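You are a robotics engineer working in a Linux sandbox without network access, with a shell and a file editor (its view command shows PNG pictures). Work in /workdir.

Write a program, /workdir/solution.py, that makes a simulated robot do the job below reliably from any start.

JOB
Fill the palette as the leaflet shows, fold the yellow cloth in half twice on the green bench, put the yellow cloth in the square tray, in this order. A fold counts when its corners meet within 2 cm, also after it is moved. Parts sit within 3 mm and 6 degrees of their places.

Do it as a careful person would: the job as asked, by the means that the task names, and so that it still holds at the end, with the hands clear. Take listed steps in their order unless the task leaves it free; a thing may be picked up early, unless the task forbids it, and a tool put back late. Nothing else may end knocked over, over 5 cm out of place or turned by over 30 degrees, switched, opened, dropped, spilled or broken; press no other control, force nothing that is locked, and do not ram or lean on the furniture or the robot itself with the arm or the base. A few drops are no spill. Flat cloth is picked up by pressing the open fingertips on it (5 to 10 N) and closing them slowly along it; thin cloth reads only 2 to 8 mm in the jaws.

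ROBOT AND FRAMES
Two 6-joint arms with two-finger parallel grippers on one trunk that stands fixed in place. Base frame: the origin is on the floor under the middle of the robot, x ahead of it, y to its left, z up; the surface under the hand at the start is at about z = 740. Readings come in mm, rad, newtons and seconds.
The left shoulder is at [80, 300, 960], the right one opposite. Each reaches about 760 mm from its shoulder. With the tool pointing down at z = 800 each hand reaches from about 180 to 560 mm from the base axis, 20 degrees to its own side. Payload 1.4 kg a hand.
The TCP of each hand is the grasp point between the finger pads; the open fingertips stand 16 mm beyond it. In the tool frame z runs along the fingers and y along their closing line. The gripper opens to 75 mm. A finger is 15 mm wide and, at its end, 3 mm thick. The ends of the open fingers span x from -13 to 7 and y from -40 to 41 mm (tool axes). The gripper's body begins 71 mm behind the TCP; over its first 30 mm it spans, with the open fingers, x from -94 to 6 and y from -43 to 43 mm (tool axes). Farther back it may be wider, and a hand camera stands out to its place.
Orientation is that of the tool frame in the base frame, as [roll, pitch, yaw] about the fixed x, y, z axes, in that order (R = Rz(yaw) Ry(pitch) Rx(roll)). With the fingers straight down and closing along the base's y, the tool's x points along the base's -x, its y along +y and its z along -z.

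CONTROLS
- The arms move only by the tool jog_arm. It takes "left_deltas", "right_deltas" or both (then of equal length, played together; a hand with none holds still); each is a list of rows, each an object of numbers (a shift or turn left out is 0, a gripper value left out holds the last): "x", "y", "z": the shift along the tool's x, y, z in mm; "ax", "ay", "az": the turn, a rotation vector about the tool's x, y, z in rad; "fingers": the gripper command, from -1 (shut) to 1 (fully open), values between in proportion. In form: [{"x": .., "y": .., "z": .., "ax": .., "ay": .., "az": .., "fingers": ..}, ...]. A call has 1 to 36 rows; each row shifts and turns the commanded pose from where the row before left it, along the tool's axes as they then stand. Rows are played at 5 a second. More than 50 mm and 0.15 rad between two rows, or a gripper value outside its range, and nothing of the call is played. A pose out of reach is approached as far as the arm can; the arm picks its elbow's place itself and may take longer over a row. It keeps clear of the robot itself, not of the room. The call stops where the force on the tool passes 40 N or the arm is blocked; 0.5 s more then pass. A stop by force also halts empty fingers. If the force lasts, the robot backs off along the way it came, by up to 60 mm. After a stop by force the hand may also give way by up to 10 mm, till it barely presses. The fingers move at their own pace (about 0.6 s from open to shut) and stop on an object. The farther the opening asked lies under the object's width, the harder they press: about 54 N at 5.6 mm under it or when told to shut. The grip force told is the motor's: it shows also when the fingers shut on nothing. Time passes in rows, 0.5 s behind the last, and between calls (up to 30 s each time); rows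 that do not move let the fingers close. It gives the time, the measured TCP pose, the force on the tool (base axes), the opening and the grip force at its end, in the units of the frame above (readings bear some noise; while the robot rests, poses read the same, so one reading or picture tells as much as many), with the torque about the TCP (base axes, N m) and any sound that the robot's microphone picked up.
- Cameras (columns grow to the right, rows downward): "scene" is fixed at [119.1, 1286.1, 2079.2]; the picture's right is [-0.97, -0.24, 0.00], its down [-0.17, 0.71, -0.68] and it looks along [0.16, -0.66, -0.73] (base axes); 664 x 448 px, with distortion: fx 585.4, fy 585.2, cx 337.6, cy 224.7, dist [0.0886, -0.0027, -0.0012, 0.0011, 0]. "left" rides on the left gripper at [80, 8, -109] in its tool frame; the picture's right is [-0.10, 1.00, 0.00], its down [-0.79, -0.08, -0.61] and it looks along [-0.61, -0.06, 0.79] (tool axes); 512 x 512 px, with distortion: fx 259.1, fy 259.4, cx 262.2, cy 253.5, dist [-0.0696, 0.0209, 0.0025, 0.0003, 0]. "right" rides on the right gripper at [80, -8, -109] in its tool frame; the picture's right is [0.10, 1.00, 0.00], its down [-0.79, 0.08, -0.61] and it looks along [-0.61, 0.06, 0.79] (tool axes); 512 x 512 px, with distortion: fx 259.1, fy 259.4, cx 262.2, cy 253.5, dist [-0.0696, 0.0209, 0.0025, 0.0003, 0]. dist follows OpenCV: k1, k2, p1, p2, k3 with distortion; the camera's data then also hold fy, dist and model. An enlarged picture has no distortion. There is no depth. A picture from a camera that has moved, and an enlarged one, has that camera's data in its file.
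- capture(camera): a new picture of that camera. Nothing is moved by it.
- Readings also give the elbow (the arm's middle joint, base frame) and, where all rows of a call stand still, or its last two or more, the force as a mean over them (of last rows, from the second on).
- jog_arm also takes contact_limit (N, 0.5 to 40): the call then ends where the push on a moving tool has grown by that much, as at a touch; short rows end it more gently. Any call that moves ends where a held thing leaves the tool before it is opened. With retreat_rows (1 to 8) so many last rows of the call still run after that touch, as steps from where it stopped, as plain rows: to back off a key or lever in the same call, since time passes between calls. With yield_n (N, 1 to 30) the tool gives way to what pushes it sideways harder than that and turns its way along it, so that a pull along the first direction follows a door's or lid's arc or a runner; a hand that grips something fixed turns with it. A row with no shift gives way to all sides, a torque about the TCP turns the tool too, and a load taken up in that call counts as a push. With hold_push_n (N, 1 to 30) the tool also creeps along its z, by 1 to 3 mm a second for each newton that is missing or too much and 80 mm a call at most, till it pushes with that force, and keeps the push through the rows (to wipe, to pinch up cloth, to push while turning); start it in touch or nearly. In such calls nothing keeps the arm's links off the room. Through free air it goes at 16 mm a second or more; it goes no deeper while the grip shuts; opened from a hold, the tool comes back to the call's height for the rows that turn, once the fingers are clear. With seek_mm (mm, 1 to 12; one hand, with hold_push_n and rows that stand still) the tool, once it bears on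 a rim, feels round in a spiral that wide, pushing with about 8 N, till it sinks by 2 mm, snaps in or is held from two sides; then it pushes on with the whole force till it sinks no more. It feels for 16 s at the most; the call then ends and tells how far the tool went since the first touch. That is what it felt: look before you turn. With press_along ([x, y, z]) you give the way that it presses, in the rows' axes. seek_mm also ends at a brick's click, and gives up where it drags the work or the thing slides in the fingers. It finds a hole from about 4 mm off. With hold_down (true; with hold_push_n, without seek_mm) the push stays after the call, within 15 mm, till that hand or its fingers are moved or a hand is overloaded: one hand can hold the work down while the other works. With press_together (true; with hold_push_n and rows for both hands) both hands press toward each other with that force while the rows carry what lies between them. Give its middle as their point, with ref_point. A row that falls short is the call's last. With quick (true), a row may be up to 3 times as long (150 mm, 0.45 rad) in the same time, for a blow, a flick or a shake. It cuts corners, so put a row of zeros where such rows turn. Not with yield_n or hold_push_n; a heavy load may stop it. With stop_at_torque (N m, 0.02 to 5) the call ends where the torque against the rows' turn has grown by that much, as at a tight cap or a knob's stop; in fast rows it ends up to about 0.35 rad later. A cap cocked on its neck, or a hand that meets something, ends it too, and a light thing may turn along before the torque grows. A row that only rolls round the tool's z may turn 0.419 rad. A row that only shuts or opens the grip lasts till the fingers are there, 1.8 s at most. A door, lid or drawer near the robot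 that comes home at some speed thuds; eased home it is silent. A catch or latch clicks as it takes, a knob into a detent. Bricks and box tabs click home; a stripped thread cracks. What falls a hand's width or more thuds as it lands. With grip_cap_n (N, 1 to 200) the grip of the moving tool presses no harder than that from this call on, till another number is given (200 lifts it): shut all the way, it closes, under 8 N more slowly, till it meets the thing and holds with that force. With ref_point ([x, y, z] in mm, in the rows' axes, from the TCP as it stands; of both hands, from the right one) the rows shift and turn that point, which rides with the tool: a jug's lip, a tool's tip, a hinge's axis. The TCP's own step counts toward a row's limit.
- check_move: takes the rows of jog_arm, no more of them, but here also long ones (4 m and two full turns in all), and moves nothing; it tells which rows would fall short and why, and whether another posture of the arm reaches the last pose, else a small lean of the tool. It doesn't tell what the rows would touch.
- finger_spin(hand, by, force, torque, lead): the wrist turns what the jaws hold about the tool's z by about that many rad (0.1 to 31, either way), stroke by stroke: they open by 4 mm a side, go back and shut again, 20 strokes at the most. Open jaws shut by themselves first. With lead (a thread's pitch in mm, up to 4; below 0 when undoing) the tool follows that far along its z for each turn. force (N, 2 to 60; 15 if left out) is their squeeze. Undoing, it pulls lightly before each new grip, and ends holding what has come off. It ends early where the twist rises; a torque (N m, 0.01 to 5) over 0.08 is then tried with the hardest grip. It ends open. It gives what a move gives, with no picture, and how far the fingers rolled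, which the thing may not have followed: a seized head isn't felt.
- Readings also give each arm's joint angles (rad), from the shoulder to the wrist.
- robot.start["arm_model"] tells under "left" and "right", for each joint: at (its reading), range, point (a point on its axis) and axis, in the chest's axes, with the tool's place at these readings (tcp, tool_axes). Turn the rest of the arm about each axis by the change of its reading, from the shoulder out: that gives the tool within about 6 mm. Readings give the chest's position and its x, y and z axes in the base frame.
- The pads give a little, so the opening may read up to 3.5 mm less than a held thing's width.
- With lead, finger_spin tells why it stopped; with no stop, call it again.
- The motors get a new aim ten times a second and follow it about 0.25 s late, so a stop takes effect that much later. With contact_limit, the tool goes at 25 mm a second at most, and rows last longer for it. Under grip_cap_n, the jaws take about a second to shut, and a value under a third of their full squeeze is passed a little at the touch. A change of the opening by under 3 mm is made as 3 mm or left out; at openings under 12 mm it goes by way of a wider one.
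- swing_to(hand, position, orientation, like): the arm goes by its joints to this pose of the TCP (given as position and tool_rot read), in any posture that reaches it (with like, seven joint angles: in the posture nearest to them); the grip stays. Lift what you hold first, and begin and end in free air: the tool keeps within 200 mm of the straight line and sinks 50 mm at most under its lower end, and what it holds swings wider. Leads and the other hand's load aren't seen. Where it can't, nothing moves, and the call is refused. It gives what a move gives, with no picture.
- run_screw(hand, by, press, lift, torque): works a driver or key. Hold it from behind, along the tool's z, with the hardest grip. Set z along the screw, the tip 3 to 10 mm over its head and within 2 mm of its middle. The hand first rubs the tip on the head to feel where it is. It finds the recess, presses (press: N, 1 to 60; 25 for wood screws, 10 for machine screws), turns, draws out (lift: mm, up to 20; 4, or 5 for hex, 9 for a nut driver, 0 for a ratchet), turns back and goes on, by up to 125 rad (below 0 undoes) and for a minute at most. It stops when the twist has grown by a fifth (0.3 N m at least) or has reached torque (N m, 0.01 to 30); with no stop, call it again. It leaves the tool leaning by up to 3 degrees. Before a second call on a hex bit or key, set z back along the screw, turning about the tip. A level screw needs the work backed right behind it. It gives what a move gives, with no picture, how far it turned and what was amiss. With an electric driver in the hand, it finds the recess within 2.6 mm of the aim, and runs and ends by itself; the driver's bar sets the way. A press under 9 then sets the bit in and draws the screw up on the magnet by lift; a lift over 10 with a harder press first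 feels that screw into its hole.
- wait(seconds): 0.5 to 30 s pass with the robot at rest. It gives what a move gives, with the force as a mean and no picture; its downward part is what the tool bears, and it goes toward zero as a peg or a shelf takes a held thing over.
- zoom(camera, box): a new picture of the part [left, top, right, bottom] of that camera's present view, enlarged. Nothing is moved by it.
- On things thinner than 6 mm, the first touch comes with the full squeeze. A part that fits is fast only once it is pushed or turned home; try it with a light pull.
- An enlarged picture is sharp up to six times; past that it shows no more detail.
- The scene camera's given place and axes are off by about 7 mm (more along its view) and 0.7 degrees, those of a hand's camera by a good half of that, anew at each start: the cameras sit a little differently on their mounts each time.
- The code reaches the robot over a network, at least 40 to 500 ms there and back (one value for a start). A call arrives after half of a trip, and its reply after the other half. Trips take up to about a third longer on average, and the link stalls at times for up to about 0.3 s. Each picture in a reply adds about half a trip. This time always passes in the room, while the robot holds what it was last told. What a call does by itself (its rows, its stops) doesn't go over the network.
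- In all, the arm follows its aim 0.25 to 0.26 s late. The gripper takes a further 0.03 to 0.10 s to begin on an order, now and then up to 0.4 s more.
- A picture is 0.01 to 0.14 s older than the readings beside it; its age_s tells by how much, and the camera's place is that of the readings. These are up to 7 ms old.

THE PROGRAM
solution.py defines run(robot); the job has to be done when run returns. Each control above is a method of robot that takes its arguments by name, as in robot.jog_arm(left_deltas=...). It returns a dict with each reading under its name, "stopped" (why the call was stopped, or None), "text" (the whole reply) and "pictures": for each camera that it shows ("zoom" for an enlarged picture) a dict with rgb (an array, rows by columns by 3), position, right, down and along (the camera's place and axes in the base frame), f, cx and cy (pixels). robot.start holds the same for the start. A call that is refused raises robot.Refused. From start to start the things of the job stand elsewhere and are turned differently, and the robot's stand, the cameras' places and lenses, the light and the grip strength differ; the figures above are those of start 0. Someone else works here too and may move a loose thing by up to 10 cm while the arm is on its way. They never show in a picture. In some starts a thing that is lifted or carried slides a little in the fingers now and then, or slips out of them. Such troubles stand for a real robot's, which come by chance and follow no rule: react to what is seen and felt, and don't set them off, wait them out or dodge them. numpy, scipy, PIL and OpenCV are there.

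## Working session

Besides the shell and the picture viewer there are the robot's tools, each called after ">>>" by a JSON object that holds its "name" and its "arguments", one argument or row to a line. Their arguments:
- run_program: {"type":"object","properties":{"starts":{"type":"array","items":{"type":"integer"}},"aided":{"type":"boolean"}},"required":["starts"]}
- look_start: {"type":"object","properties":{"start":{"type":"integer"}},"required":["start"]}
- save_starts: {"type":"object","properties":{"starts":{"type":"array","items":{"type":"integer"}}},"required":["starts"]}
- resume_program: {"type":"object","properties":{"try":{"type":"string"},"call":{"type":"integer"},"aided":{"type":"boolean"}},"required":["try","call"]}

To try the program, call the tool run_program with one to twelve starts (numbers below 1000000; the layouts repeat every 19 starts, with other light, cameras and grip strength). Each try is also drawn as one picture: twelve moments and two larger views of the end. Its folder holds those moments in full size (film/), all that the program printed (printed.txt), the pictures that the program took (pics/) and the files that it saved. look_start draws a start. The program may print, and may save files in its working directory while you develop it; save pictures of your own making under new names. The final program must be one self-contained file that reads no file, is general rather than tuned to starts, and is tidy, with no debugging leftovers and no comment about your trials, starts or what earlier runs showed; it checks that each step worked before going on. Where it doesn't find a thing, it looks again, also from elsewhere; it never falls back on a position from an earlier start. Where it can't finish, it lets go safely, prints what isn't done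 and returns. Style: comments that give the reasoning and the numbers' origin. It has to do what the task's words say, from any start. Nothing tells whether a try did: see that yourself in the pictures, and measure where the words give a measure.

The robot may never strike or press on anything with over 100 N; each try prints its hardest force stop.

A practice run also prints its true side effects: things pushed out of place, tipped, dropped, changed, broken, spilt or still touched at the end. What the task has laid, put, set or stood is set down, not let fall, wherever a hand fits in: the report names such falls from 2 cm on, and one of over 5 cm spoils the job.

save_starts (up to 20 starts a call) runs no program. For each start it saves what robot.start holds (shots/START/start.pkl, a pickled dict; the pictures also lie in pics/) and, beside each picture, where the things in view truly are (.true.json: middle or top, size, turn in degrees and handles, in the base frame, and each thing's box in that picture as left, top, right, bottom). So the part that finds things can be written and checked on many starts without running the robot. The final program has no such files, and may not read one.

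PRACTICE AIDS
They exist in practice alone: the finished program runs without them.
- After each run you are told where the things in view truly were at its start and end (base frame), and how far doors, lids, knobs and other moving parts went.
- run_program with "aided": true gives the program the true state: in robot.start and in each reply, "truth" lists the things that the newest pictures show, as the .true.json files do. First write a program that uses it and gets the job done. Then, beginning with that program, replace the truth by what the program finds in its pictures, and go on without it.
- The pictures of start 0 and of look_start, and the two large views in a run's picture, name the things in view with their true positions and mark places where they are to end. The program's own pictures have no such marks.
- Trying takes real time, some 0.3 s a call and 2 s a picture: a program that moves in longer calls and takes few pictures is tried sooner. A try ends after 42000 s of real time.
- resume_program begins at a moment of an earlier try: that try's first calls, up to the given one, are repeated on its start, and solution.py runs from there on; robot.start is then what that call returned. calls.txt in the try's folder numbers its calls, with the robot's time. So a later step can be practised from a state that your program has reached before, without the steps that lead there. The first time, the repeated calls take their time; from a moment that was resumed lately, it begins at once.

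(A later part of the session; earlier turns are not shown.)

>>> {"name": "run_program", "arguments": {
  "starts": [19,6,9,7,2,10,4,21,25,14,26,28],
  "aided": true
}}

```text
start 19: the program ran to its end; ended at 458 s after 286 calls; force stops 0; side effects: quay tray was pushed out of place; picture: runs/050_start19/film.png
truly, at the start (base frame, mm): china palette middle [254.0, 324.0, 748.0], turned -87.0 degrees; yellow paint pan middle [501.0, 333.0, 749.0], turned 176.0 degrees; orange paint pan middle [309.0, 170.0, 749.0], turned 100.0 degrees; red paint pan middle [450.0, 298.0, 758.0], turned 0.0 degrees; purple paint pan middle [443.0, 368.0, 758.0], turned 105.0 degrees; blue paint pan middle [463.0, 200.0, 755.0], turned -171.0 degrees; green paint pan middle [395.0, 299.0, 758.0], turned 86.0 degrees; brown paint pan middle [467.0, 443.0, 758.0], turned 19.0 degrees; black paint pan middle [366.0, 158.0, 749.0], turned -22.0 degrees; yellow cloth middle [393.0, 13.0, 759.0], its own corners [[321.0, 6.0, 741.0], [405.0, -57.0, 741.0], [456.0, -59.0, 741.0], [457.0, 156.0, 741.0]], 27% lying open; green bench top [550.0, 250.0, 740.0], turned -90.0 degrees; square tray top [305.0, -291.0, 745.0], turned -82.0 degrees; pan board middle [415.0, 330.0, 744.0], turned -90.0 degrees; square tray middle [305.0, -291.0, 755.0], turned -82.0 degrees
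truly, at the end (base frame, mm): china palette middle [254.0, 324.0, 748.0], turned -87.0 degrees; yellow paint pan middle [501.0, 333.0, 749.0], turned 176.0 degrees; red paint pan middle [450.0, 298.0, 758.0], turned 0.0 degrees; purple paint pan middle [443.0, 368.0, 758.0], turned 105.0 degrees; blue paint pan middle [274.0, 341.0, 765.0], turned -90.0 degrees; green paint pan middle [395.0, 299.0, 758.0], turned 86.0 degrees; brown paint pan middle [467.0, 443.0, 758.0], turned 19.0 degrees; yellow cloth middle [362.0, -293.0, 751.0], its own corners [[292.0, -209.0, 747.0], [283.0, -210.0, 753.0], [285.0, -245.0, 754.0], [303.0, -215.0, 746.0]], 27% lying open; green bench top [550.0, 250.0, 740.0], turned -90.0 degrees; square tray top [360.0, -297.0, 745.0], turned -90.0 degrees; square tray middle [360.0, -297.0, 755.0], turned -90.0 degrees; pan board middle [415.0, 330.0, 744.0], turned -90.0 degrees
rounds 2 fold1 [10, 21] call 187 558
fold2 23 call 233 761
pat 24 True
tray 37 call 277 896
real 906 457.1

start 6: the program ran to its end; ended at 398 s after 267 calls; force stops 0; side effects: quay tray was pushed out of place; picture: runs/050_start6/film.png
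truly, at the start (base frame, mm): china palette middle [308.0, 319.0, 748.0], turned -83.0 degrees; yellow paint pan middle [583.0, 380.0, 749.0], turned 164.0 degrees; orange paint pan middle [419.0, 216.0, 749.0], turned -5.0 degrees; red paint pan middle [509.0, 373.0, 758.0], turned 118.0 degrees; purple paint pan middle [517.0, 426.0, 758.0], turned -71.0 degrees; blue paint pan middle [560.0, 216.0, 749.0], turned -49.0 degrees; green paint pan middle [430.0, 411.0, 758.0], turned 0.0 degrees; brown paint pan middle [503.0, 499.0, 758.0], turned 125.0 degrees; black paint pan middle [433.0, 314.0, 758.0], turned 170.0 degrees; yellow cloth middle [404.0, 81.0, 760.0], its own corners [[336.0, 107.0, 741.0], [390.0, 15.0, 741.0], [444.0, -7.0, 741.0], [530.0, 174.0, 741.0]], 25% lying open; green bench top [600.0, 300.0, 740.0], turned -90.0 degrees; square tray top [339.0, -134.0, 745.0], turned -94.0 degrees; square tray middle [339.0, -134.0, 755.0], turned -94.0 degrees; pan board middle [465.0, 380.0, 744.0], turned -90.0 degrees
truly, at the end (base frame, mm): china palette middle [308.0, 319.0, 748.0], turned -83.0 degrees; yellow paint pan middle [583.0, 380.0, 749.0], turned 164.0 degrees; orange paint pan middle [324.0, 380.0, 765.0], turned 91.0 degrees; red paint pan middle [509.0, 373.0, 758.0], turned 118.0 degrees; purple paint pan middle [517.0, 426.0, 758.0], turned -71.0 degrees; blue paint pan middle [333.0, 336.0, 765.0], turned -90.0 degrees; green paint pan middle [430.0, 411.0, 758.0], turned 0.0 degrees; brown paint pan middle [503.0, 499.0, 758.0], turned 125.0 degrees; black paint pan middle [433.0, 314.0, 758.0], turned 170.0 degrees; yellow cloth middle [374.0, -294.0, 750.0], its own corners [[315.0, -204.0, 746.0], [306.0, -203.0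, 751.0], [291.0, -238.0, 746.0], [318.0, -218.0, 746.0]], 28% lying open; green bench top [600.0, 300.0, 740.0], turned -90.0 degrees; square tray top [368.0, -293.0, 745.0], turned -90.0 degrees; square tray middle [368.0, -293.0, 755.0], turned -90.0 degrees; pan board middle [465.0, 380.0, 744.0], turned -90.0 degrees
rounds 2 fold1 [10, 13] call 168 482
fold2 18 call 216 660
pat 20 True
tray 42 call 258 779
real 788 397.4

start 9: the program ran to its end; ended at 353 s after 270 calls; force stops 0; side effects: none; picture: runs/050_start9/film.png
truly, at the start (base frame, mm): china palette middle [354.0, 339.0, 748.0], turned -90.0 degrees; yellow paint pan middle [645.0, 393.0, 749.0], turned -19.0 degrees; orange paint pan middle [433.0, 200.0, 749.0], turned -57.0 degrees; red paint pan middle [541.0, 381.0, 758.0], turned -19.0 degrees; purple paint pan middle [480.0, 474.0, 758.0], turned -90.0 degrees; blue paint pan middle [550.0, 285.0, 758.0], turned -90.0 degrees; green paint pan middle [502.0, 204.0, 749.0], turned -137.0 degrees; brown paint pan middle [569.0, 480.0, 758.0], turned -53.0 degrees; black paint pan middle [480.0, 348.0, 758.0], turned -90.0 degrees; yellow cloth middle [432.0, 95.0, 759.0], its own corners [[364.0, 108.0, 741.0], [425.0, 18.0, 741.0], [474.0, 13.0, 741.0], [548.0, 186.0, 743.0]], 24% lying open; green bench top [650.0, 300.0, 740.0], turned -90.0 degrees; square tray top [395.0, -236.0, 745.0], turned -99.0 degrees; pan board middle [515.0, 380.0, 744.0], turned -90.0 degrees; square tray middle [395.0, -236.0, 755.0], turned -99.0 degrees
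truly, at the end (base frame, mm): china palette middle [354.0, 339.0, 748.0], turned -90.0 degrees; yellow paint pan middle [645.0, 393.0, 749.0], turned -19.0 degrees; orange paint pan middle [379.0, 397.0, 765.0], turned -90.0 degrees; red paint pan middle [541.0, 381.0, 758.0], turned -19.0 degrees; purple paint pan middle [480.0, 474.0, 758.0], turned -90.0 degrees; blue paint pan middle [550.0, 285.0, 758.0], turned -90.0 degrees; green paint pan middle [380.0, 355.0, 765.0], turned -90.0 degrees; brown paint pan middle [569.0, 480.0, 758.0], turned -53.0 degrees; black paint pan middle [480.0, 348.0, 758.0], turned -90.0 degrees; yellow cloth middle [395.0, -237.0, 758.0], its own corners [[401.0, -125.0, 748.0], [393.0, -120.0, 762.0], [327.0, -184.0, 756.0], [331.0, -175.0, 755.0]], 29% lying open; green bench top [650.0, 300.0, 740.0], turned -90.0 degrees; square tray middle [380.0, -270.0, 755.0], turned -90.0 degrees; pan board middle [515.0, 380.0, 744.0], turned -90.0 degrees
rounds 2 fold1 [10, 13] call 166 466
fold2 16 call 218 668
pat 17 True
tray 95 call 261 790
real 799 353.2

start 7: the program ran to its end; ended at 487 s after 274 calls; force stops 0; side effects: quay tray was pushed out of place; picture: runs/050_start7/film.png
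truly, at the start (base frame, mm): china palette middle [255.0, 320.0, 748.0], turned -90.0 degrees; yellow paint pan middle [425.0, 325.0, 758.0], turned -51.0 degrees; orange paint pan middle [317.0, 171.0, 749.0], turned -30.0 degrees; red paint pan middle [441.0, 168.0, 749.0], turned -30.0 degrees; purple paint pan middle [347.0, 429.0, 758.0], turned 177.0 degrees; blue paint pan middle [531.0, 336.0, 749.0], turned 86.0 degrees; green paint pan middle [367.0, 355.0, 758.0], turned 16.0 degrees; brown paint pan middle [484.0, 436.0, 758.0], turned -150.0 degrees; black paint pan middle [384.0, 149.0, 749.0], turned -83.0 degrees; yellow cloth middle [395.0, 17.0, 760.0], its own corners [[338.0, 48.0, 741.0], [375.0, -58.0, 741.0], [427.0, -63.0, 742.0], [515.0, 122.0, 741.0]], 28% lying open; green bench top [550.0, 250.0, 740.0], turned -90.0 degrees; square tray top [301.0, -227.0, 745.0], turned -81.0 degrees; square tray middle [301.0, -227.0, 755.0], turned -81.0 degrees; pan board middle [413.0, 334.0, 744.0], turned -91.0 degrees
truly, at the end (base frame, mm): china palette middle [255.0, 320.0, 748.0], turned -90.0 degrees; yellow paint pan middle [425.0, 325.0, 758.0], turned -51.0 degrees; orange paint pan middle [282.0, 376.0, 765.0], turned -91.0 degrees; red paint pan middle [281.0, 332.0, 765.0], turned -90.0 degrees; purple paint pan middle [347.0, 429.0, 758.0], turned 177.0 degrees; blue paint pan middle [531.0, 336.0, 749.0], turned 86.0 degrees; green paint pan middle [367.0, 355.0, 758.0], turned 16.0 degrees; brown paint pan middle [484.0, 436.0, 758.0], turned -150.0 degrees; black paint pan middle [281.0, 291.0, 765.0], turned -90.0 degrees; yellow cloth middle [423.0, 37.0, 752.0], its own corners [[490.0, 19.0, 782.0], [325.0, 50.0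, 759.0], [554.0, -48.0, 741.0], [352.0, 167.0, 741.0]], 35% lying open; green bench top [550.0, 250.0, 740.0], turned -90.0 degrees; square tray top [363.0, -289.0, 745.0], turned -91.0 degrees; pan board middle [413.0, 334.0, 744.0], turned -91.0 degrees; square tray middle [363.0, -289.0, 755.0], turned -91.0 degrees; palette leaflet middle [720.0, 333.0, 873.0], turned -94.0 degrees
not flat
real 1016 486.9

start 2: the program ran to its end; ended at 265 s after 192 calls; force stops 0; side effects: quay tray was pushed out of place; quay cloth is still touched; picture: runs/050_start2/film.png
truly, at the start (base frame, mm): china palette middle [308.0, 375.0, 748.0], turned -95.0 degrees; yellow paint pan middle [577.0, 383.0, 749.0], turned 132.0 degrees; orange paint pan middle [397.0, 215.0, 749.0], turned -163.0 degrees; red paint pan middle [500.0, 348.0, 758.0], turned 0.0 degrees; purple paint pan middle [479.0, 419.0, 758.0], turned -91.0 degrees; blue paint pan middle [472.0, 226.0, 749.0], turned -121.0 degrees; green paint pan middle [441.0, 356.0, 758.0], turned 65.0 degrees; brown paint pan middle [548.0, 498.0, 754.0], turned 169.0 degrees; black paint pan middle [314.0, 205.0, 749.0], turned 27.0 degrees; yellow cloth middle [431.0, 45.0, 760.0], its own corners [[369.0, 46.0, 741.0], [443.0, -25.0, 741.0], [477.0, -25.0, 741.0], [461.0, 190.0, 741.0]], 28% lying open; green bench top [600.0, 300.0, 740.0], turned -90.0 degrees; square tray top [325.0, -214.0, 745.0], turned -85.0 degrees; square tray middle [325.0, -214.0, 755.0], turned -85.0 degrees; pan board middle [465.0, 380.0, 744.0], turned -90.0 degrees
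truly, at the end (base frame, mm): china palette middle [308.0, 375.0, 748.0], turned -95.0 degrees; yellow paint pan middle [577.0, 383.0, 749.0], turned 132.0 degrees; red paint pan middle [500.0, 348.0, 758.0], turned 0.0 degrees; purple paint pan middle [479.0, 419.0, 758.0], turned -91.0 degrees; blue paint pan middle [333.0, 388.0, 765.0], turned -91.0 degrees; green paint pan middle [441.0, 356.0, 758.0], turned 65.0 degrees; brown paint pan middle [548.0, 498.0, 754.0], turned 169.0 degrees; yellow cloth middle [336.0, 63.0, 747.0], its own corners [[282.0, 214.0, 748.0], [267.0, -29.0, 790.0], [268.0, -33.0, 787.0], [271.0, 211.0, 754.0]], 43% lying open; green bench top [600.0, 300.0, 740.0], turned -90.0 degrees; square tray top [360.0, -275.0, 745.0], turned -90.0 degrees; square tray middle [360.0, -275.0, 755.0], turned -90.0 degrees; painted wood block middle [470.0, -300.0, 563.0], turned -90.0 degrees; pan board middle [465.0, 380.0, 744.0], turned -90.0 degrees
rounds 2 fold1 [10, 10] call 172 482
EXC Disturbed("the cloth isn't where it was") [('main', 2544), ('fold_again', 2299), ('plough', 2253)]
real 547 264.7

start 10: the program ran to its end; ended at 372 s after 286 calls; force stops 0; side effects: none; picture: runs/050_start10/film.png
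truly, at the start (base frame, mm): china palette middle [360.0, 318.0, 748.0], turned -90.0 degrees; yellow paint pan middle [613.0, 333.0, 753.0], turned -176.0 degrees; orange paint pan middle [447.0, 168.0, 749.0], turned -30.0 degrees; red paint pan middle [640.0, 296.0, 749.0], turned 178.0 degrees; purple paint pan middle [573.0, 380.0, 758.0], turned 86.0 degrees; blue paint pan middle [591.0, 165.0, 749.0], turned -60.0 degrees; green paint pan middle [516.0, 146.0, 749.0], turned 19.0 degrees; brown paint pan middle [479.0, 460.0, 755.0], turned 32.0 degrees; black paint pan middle [474.0, 332.0, 758.0], turned -102.0 degrees; yellow cloth middle [508.0, -8.0, 766.0], its own corners [[425.0, -3.0, 741.0], [488.0, -82.0, 741.0], [539.0, -84.0, 741.0], [587.0, 113.0, 741.0]], 24% lying open; green bench top [650.0, 250.0, 740.0], turned -90.0 degrees; square tray top [422.0, -273.0, 745.0], turned -86.0 degrees; square tray middle [422.0, -273.0, 755.0], turned -86.0 degrees
truly, at the end (base frame, mm): china palette middle [360.0, 318.0, 748.0], turned -90.0 degrees; yellow paint pan middle [613.0, 333.0, 753.0], turned -176.0 degrees; orange paint pan middle [387.0, 374.0, 765.0], turned -91.0 degrees; red paint pan middle [640.0, 296.0, 749.0], turned 178.0 degrees; purple paint pan middle [573.0, 380.0, 758.0], turned 86.0 degrees; blue paint pan middle [392.0, 330.0, 761.0], turned -91.0 degrees; green paint pan middle [389.0, 287.0, 765.0], turned 89.0 degrees; brown paint pan middle [479.0, 460.0, 755.0], turned 32.0 degrees; black paint pan middle [474.0, 332.0, 758.0], turned -102.0 degrees; yellow cloth middle [406.0, -265.0, 759.0], its own corners [[411.0, -142.0, 760.0], [408.0, -143.0, 766.0], [330.0, -235.0, 758.0], [326.0, -243.0, 758.0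]], 27% lying open; green bench top [650.0, 250.0, 740.0], turned -90.0 degrees; square tray middle [380.0, -289.0, 755.0], turned -91.0 degrees; pan board middle [515.0, 330.0, 744.0], turned -90.0 degrees
rounds 2 fold1 [7, 13] call 179 465
fold2 19 call 232 656
pat 13 True
tray 132 call 277 782
real 790 371.3

start 4: the program ran to its end; ended at 374 s after 247 calls; force stops 0; side effects: quay tray was pushed out of place; picture: runs/050_start4/film.png
truly, at the start (base frame, mm): china palette middle [256.0, 243.0, 748.0], turned -97.0 degrees; yellow paint pan middle [438.0, 207.0, 758.0], turned -149.0 degrees; orange paint pan middle [380.0, 185.0, 758.0], turned -90.0 degrees; red paint pan middle [449.0, 107.0, 749.0], turned -100.0 degrees; purple paint pan middle [349.0, 408.0, 756.0], turned 135.0 degrees; blue paint pan middle [530.0, 308.0, 749.0], turned -5.0 degrees; green paint pan middle [380.0, 311.0, 758.0], turned 0.0 degrees; brown paint pan middle [406.0, 375.0, 758.0], turned 38.0 degrees; black paint pan middle [384.0, 113.0, 749.0], turned -75.0 degrees; yellow cloth middle [333.0, -68.0, 763.0], its own corners [[260.0, -47.0, 741.0], [304.0, -156.0, 741.0], [362.0, -157.0, 741.0], [400.0, 37.0, 742.0]], 24% lying open; green bench top [550.0, 200.0, 740.0], turned -90.0 degrees; square tray top [307.0, -304.0, 745.0], turned -88.0 degrees; pan board middle [415.0, 280.0, 744.0], turned -90.0 degrees; square tray middle [307.0, -304.0, 755.0], turned -88.0 degrees
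truly, at the end (base frame, mm): china palette middle [256.0, 243.0, 748.0], turned -97.0 degrees; yellow paint pan middle [438.0, 207.0, 758.0], turned -149.0 degrees; orange paint pan middle [380.0, 185.0, 758.0], turned -90.0 degrees; red paint pan middle [293.0, 300.0, 765.0], turned -90.0 degrees; purple paint pan middle [349.0, 408.0, 756.0], turned 135.0 degrees; blue paint pan middle [530.0, 308.0, 749.0], turned -5.0 degrees; green paint pan middle [380.0, 311.0, 758.0], turned 0.0 degrees; brown paint pan middle [406.0, 375.0, 758.0], turned 38.0 degrees; black paint pan middle [283.0, 257.0, 765.0], turned -90.0 degrees; yellow cloth middle [532.0, -18.0, 754.0], its own corners [[567.0, -39.0, 741.0], [584.0, -184.0, 763.0], [599.0, -62.0, 746.0], [592.0, 134.0, 741.0]], 31% lying open; green bench top [550.0, 200.0, 740.0], turned -90.0 degrees; square tray top [364.0, -367.0, 745.0], turned -91.0 degrees; palette leaflet middle [724.0, 217.0, 873.0], turned -77.0 degrees; pan board middle [415.0, 280.0, 744.0], turned -90.0 degrees; square tray middle [364.0, -367.0, 755.0], turned -91.0 degrees
not flat
real 859 374.1

start 21: the program ran to its end; ended at 360 s after 278 calls; force stops 0; side effects: quay tray was pushed out of place; picture: runs/050_start21/film.png
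truly, at the start (base frame, mm): china palette middle [308.0, 375.0, 748.0], turned -95.0 degrees; yellow paint pan middle [577.0, 383.0, 749.0], turned 132.0 degrees; orange paint pan middle [397.0, 215.0, 749.0], turned -163.0 degrees; red paint pan middle [500.0, 348.0, 758.0], turned 0.0 degrees; purple paint pan middle [479.0, 419.0, 758.0], turned -91.0 degrees; blue paint pan middle [472.0, 226.0, 749.0], turned -121.0 degrees; green paint pan middle [441.0, 356.0, 758.0], turned 65.0 degrees; brown paint pan middle [548.0, 498.0, 754.0], turned 169.0 degrees; black paint pan middle [314.0, 205.0, 749.0], turned 27.0 degrees; yellow cloth middle [431.0, 45.0, 760.0], its own corners [[369.0, 46.0, 741.0], [443.0, -25.0, 741.0], [477.0, -25.0, 741.0], [461.0, 190.0, 741.0]], 28% lying open; green bench top [600.0, 300.0, 740.0], turned -90.0 degrees; square tray top [325.0, -214.0, 745.0], turned -85.0 degrees; pan board middle [465.0, 380.0, 744.0], turned -90.0 degrees; square tray middle [325.0, -214.0, 755.0], turned -85.0 degrees
truly, at the end (base frame, mm): china palette middle [308.0, 375.0, 748.0], turned -95.0 degrees; yellow paint pan middle [577.0, 383.0, 749.0], turned 132.0 degrees; orange paint pan middle [339.0, 432.0, 765.0], turned -90.0 degrees; red paint pan middle [500.0, 348.0, 758.0], turned 0.0 degrees; purple paint pan middle [479.0, 419.0, 758.0], turned -91.0 degrees; blue paint pan middle [331.0, 390.0, 765.0], turned -91.0 degrees; green paint pan middle [441.0, 356.0, 758.0], turned 65.0 degrees; brown paint pan middle [548.0, 498.0, 754.0], turned 169.0 degrees; yellow cloth middle [367.0, -271.0, 752.0], its own corners [[305.0, -202.0, 746.0], [301.0, -173.0, 760.0], [309.0, -184.0, 756.0], [299.0, -220.0, 746.0]], 28% lying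 open; green bench top [600.0, 300.0, 740.0], turned -90.0 degrees; square tray top [362.0, -277.0, 745.0], turned -90.0 degrees; square tray middle [362.0, -277.0, 755.0], turned -90.0 degrees; painted wood block middle [470.0, -300.0, 563.0], turned -90.0 degrees; pan board middle [465.0, 380.0, 744.0], turned -90.0 degrees
rounds 2 fold1 [12, 14] call 174 437
fold2 33 call 224 638
pat 34 True
tray 49 call 268 770
real 780 359.4

start 25: the program ran to its end; ended at 254 s after 192 calls; force stops 0; side effects: quay tray was pushed out of place; quay cloth is still touched; picture: runs/050_start25/film.png
truly, at the start (base frame, mm): china palette middle [308.0, 319.0, 748.0], turned -83.0 degrees; yellow paint pan middle [583.0, 380.0, 749.0], turned 164.0 degrees; orange paint pan middle [419.0, 216.0, 749.0], turned -5.0 degrees; red paint pan middle [509.0, 373.0, 758.0], turned 118.0 degrees; purple paint pan middle [517.0, 426.0, 758.0], turned -71.0 degrees; blue paint pan middle [560.0, 216.0, 749.0], turned -49.0 degrees; green paint pan middle [430.0, 411.0, 758.0], turned 0.0 degrees; brown paint pan middle [503.0, 499.0, 758.0], turned 125.0 degrees; black paint pan middle [433.0, 314.0, 758.0], turned 170.0 degrees; yellow cloth middle [404.0, 81.0, 760.0], its own corners [[336.0, 107.0, 741.0], [390.0, 15.0, 741.0], [444.0, -7.0, 741.0], [530.0, 174.0, 741.0]], 25% lying open; green bench top [600.0, 300.0, 740.0], turned -90.0 degrees; square tray top [339.0, -134.0, 745.0], turned -94.0 degrees; square tray middle [339.0, -134.0, 755.0], turned -94.0 degrees; pan board middle [465.0, 380.0, 744.0], turned -90.0 degrees
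truly, at the end (base frame, mm): china palette middle [308.0, 319.0, 748.0], turned -83.0 degrees; yellow paint pan middle [583.0, 380.0, 749.0], turned 164.0 degrees; orange paint pan middle [328.0, 380.0, 765.0], turned 90.0 degrees; red paint pan middle [509.0, 373.0, 758.0], turned 118.0 degrees; purple paint pan middle [517.0, 426.0, 758.0], turned -71.0 degrees; blue paint pan middle [334.0, 337.0, 765.0], turned -92.0 degrees; green paint pan middle [430.0, 411.0, 758.0], turned 0.0 degrees; brown paint pan middle [503.0, 499.0, 758.0], turned 125.0 degrees; black paint pan middle [433.0, 314.0, 758.0], turned 170.0 degrees; yellow cloth middle [343.0, 49.0, 746.0], its own corners [[274.0, 203.0, 746.0], [261.0, -55.0, 777.0], [271.0, -72.0, 766.0], [272.0, 194.0, 741.0]], 46% lying open; green bench top [600.0, 300.0, 740.0], turned -90.0 degrees; square tray middle [369.0, -293.0, 755.0], turned -90.0 degrees
rounds 2 fold1 [12, 12] call 171 454
EXC Disturbed("the cloth isn't where it was") [('main', 2544), ('fold_again', 2299), ('plough', 2253)]
real 519 253.4

start 14: the program ran to its end; ended at 291 s after 215 calls; force stops 0; side effects: quay tray was pushed out of place; quay cloth is still touched; picture: runs/050_start14/film.png
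truly, at the start (base frame, mm): china palette middle [305.0, 358.0, 748.0], turned -90.0 degrees; yellow paint pan middle [477.0, 335.0, 758.0], turned -20.0 degrees; orange paint pan middle [409.0, 321.0, 758.0], turned -132.0 degrees; red paint pan middle [595.0, 449.0, 749.0], turned -150.0 degrees; purple paint pan middle [403.0, 521.0, 758.0], turned -8.0 degrees; blue paint pan middle [503.0, 401.0, 758.0], turned 39.0 degrees; green paint pan middle [436.0, 452.0, 758.0], turned -143.0 degrees; brown paint pan middle [500.0, 524.0, 758.0], turned -90.0 degrees; black paint pan middle [434.0, 251.0, 749.0], turned -42.0 degrees; yellow cloth middle [472.0, 133.0, 760.0], its own corners [[409.0, 143.0, 741.0], [489.0, 73.0, 741.0], [540.0, 74.0, 741.0], [497.0, 280.0, 742.0]], 28% lying open; green bench top [600.0, 350.0, 740.0], turned -90.0 degrees; square tray top [352.0, -205.0, 745.0], turned -82.0 degrees; pan board middle [465.0, 430.0, 744.0], turned -90.0 degrees; square tray middle [352.0, -205.0, 755.0], turned -82.0 degrees
truly, at the end (base frame, mm): china palette middle [305.0, 358.0, 748.0], turned -90.0 degrees; yellow paint pan middle [477.0, 335.0, 758.0], turned -20.0 degrees; orange paint pan middle [409.0, 321.0, 758.0], turned -132.0 degrees; red paint pan middle [595.0, 449.0, 749.0], turned -150.0 degrees; purple paint pan middle [403.0, 521.0, 758.0], turned -8.0 degrees; blue paint pan middle [503.0, 401.0, 758.0], turned 39.0 degrees; green paint pan middle [436.0, 452.0, 758.0], turned -143.0 degrees; brown paint pan middle [500.0, 524.0, 758.0], turned -90.0 degrees; black paint pan middle [434.0, 251.0, 749.0], turned -42.0 degrees; yellow cloth middle [337.0, 73.0, 747.0], its own corners [[275.0, 223.0, 756.0], [269.0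, -7.0, 795.0], [277.0, -21.0, 774.0], [274.0, 220.0, 741.0]], 43% lying open; green bench top [600.0, 350.0, 740.0], turned -90.0 degrees; square tray top [371.0, -271.0, 745.0], turned -91.0 degrees; square tray middle [371.0, -271.0, 755.0], turned -91.0 degrees
rounds 2 fold1 [13, 20] call 195 532
EXC Disturbed("the cloth isn't where it was") [('main', 2544), ('fold_again', 2299), ('plough', 2253)]
real 596 290.2

start 26: the program ran to its end; ended at 335 s after 235 calls; force stops 0; side effects: quay tray was pushed out of place; picture: runs/050_start26/film.png
truly, at the start (base frame, mm): china palette middle [255.0, 320.0, 748.0], turned -90.0 degrees; yellow paint pan middle [425.0, 325.0, 758.0], turned -51.0 degrees; orange paint pan middle [317.0, 171.0, 749.0], turned -30.0 degrees; red paint pan middle [441.0, 168.0, 749.0], turned -30.0 degrees; purple paint pan middle [347.0, 429.0, 758.0], turned 177.0 degrees; blue paint pan middle [531.0, 336.0, 749.0], turned 86.0 degrees; green paint pan middle [367.0, 355.0, 758.0], turned 16.0 degrees; brown paint pan middle [484.0, 436.0, 758.0], turned -150.0 degrees; black paint pan middle [384.0, 149.0, 749.0], turned -83.0 degrees; yellow cloth middle [395.0, 17.0, 760.0], its own corners [[338.0, 48.0, 741.0], [375.0, -58.0, 741.0], [427.0, -63.0, 742.0], [515.0, 122.0, 741.0]], 28% lying open; green bench top [550.0, 250.0, 740.0], turned -90.0 degrees; square tray top [301.0, -227.0, 745.0], turned -81.0 degrees; pan board middle [413.0, 334.0, 744.0], turned -91.0 degrees; square tray middle [301.0, -227.0, 755.0], turned -81.0 degrees; palette leaflet middle [720.0, 333.0, 873.0], turned -94.0 degrees
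truly, at the end (base frame, mm): china palette middle [255.0, 320.0, 748.0], turned -90.0 degrees; yellow paint pan middle [425.0, 325.0, 758.0], turned -51.0 degrees; orange paint pan middle [278.0, 377.0, 765.0], turned -91.0 degrees; red paint pan middle [278.0, 333.0, 765.0], turned -91.0 degrees; purple paint pan middle [347.0, 429.0, 758.0], turned 177.0 degrees; blue paint pan middle [531.0, 336.0, 749.0], turned 86.0 degrees; green paint pan middle [367.0, 355.0, 758.0], turned 16.0 degrees; brown paint pan middle [484.0, 436.0, 758.0], turned -150.0 degrees; black paint pan middle [280.0, 290.0, 765.0], turned -91.0 degrees; yellow cloth middle [336.0, 8.0, 752.0], its own corners [[278.0, 205.0, 756.0], [257.0, -77.0, 758.0], [437.0, -149.0, 767.0], [253.0, -71.0, 744.0]], 40% lying open; green bench top [550.0, 250.0, 740.0], turned -90.0 degrees; pan board middle [413.0, 334.0, 744.0], turned -91.0 degrees; square tray middle [354.0, -292.0, 755.0], turned -91.0 degrees; palette leaflet middle [720.0, 333.0, 873.0], turned -94.0 degrees
not flat
real 711 334.7

start 28: the program ran to its end; ended at 419 s after 284 calls; force stops 0; side effects: none; picture: runs/050_start28/film.png
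truly, at the start (base frame, mm): china palette middle [354.0, 339.0, 748.0], turned -90.0 degrees; yellow paint pan middle [645.0, 393.0, 749.0], turned -19.0 degrees; orange paint pan middle [433.0, 200.0, 749.0], turned -57.0 degrees; red paint pan middle [541.0, 381.0, 758.0], turned -19.0 degrees; purple paint pan middle [480.0, 474.0, 758.0], turned -90.0 degrees; blue paint pan middle [550.0, 285.0, 758.0], turned -90.0 degrees; green paint pan middle [502.0, 204.0, 749.0], turned -137.0 degrees; brown paint pan middle [569.0, 480.0, 758.0], turned -53.0 degrees; black paint pan middle [480.0, 348.0, 758.0], turned -90.0 degrees; yellow cloth middle [432.0, 95.0, 759.0], its own corners [[364.0, 108.0, 741.0], [425.0, 18.0, 741.0], [474.0, 13.0, 741.0], [548.0, 186.0, 743.0]], 24% lying open; green bench top [650.0, 300.0, 740.0], turned -90.0 degrees; square tray top [395.0, -236.0, 745.0], turned -99.0 degrees; pan board middle [515.0, 380.0, 744.0], turned -90.0 degrees; square tray middle [395.0, -236.0, 755.0], turned -99.0 degrees
truly, at the end (base frame, mm): china palette middle [354.0, 339.0, 748.0], turned -90.0 degrees; yellow paint pan middle [645.0, 393.0, 749.0], turned -19.0 degrees; orange paint pan middle [384.0, 397.0, 765.0], turned -90.0 degrees; red paint pan middle [541.0, 381.0, 758.0], turned -19.0 degrees; purple paint pan middle [480.0, 474.0, 758.0], turned -90.0 degrees; blue paint pan middle [550.0, 285.0, 758.0], turned -90.0 degrees; green paint pan middle [383.0, 352.0, 765.0], turned -90.0 degrees; brown paint pan middle [569.0, 480.0, 758.0], turned -53.0 degrees; black paint pan middle [480.0, 348.0, 758.0], turned -90.0 degrees; yellow cloth middle [393.0, -237.0, 758.0], its own corners [[402.0, -129.0, 765.0], [417.0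, -111.0, 752.0], [323.0, -163.0, 752.0], [314.0, -262.0, 746.0]], 29% lying open; green bench top [650.0, 300.0, 740.0], turned -90.0 degrees; square tray top [374.0, -267.0, 745.0], turned -91.0 degrees; square tray middle [374.0, -267.0, 755.0], turned -91.0 degrees; pan board middle [515.0, 380.0, 744.0], turned -90.0 degrees
rounds 2 fold1 [8, 9] call 183 473
fold2 35 call 230 690
pat 36 True
tray 183 call 274 821
real 831 417.9
```

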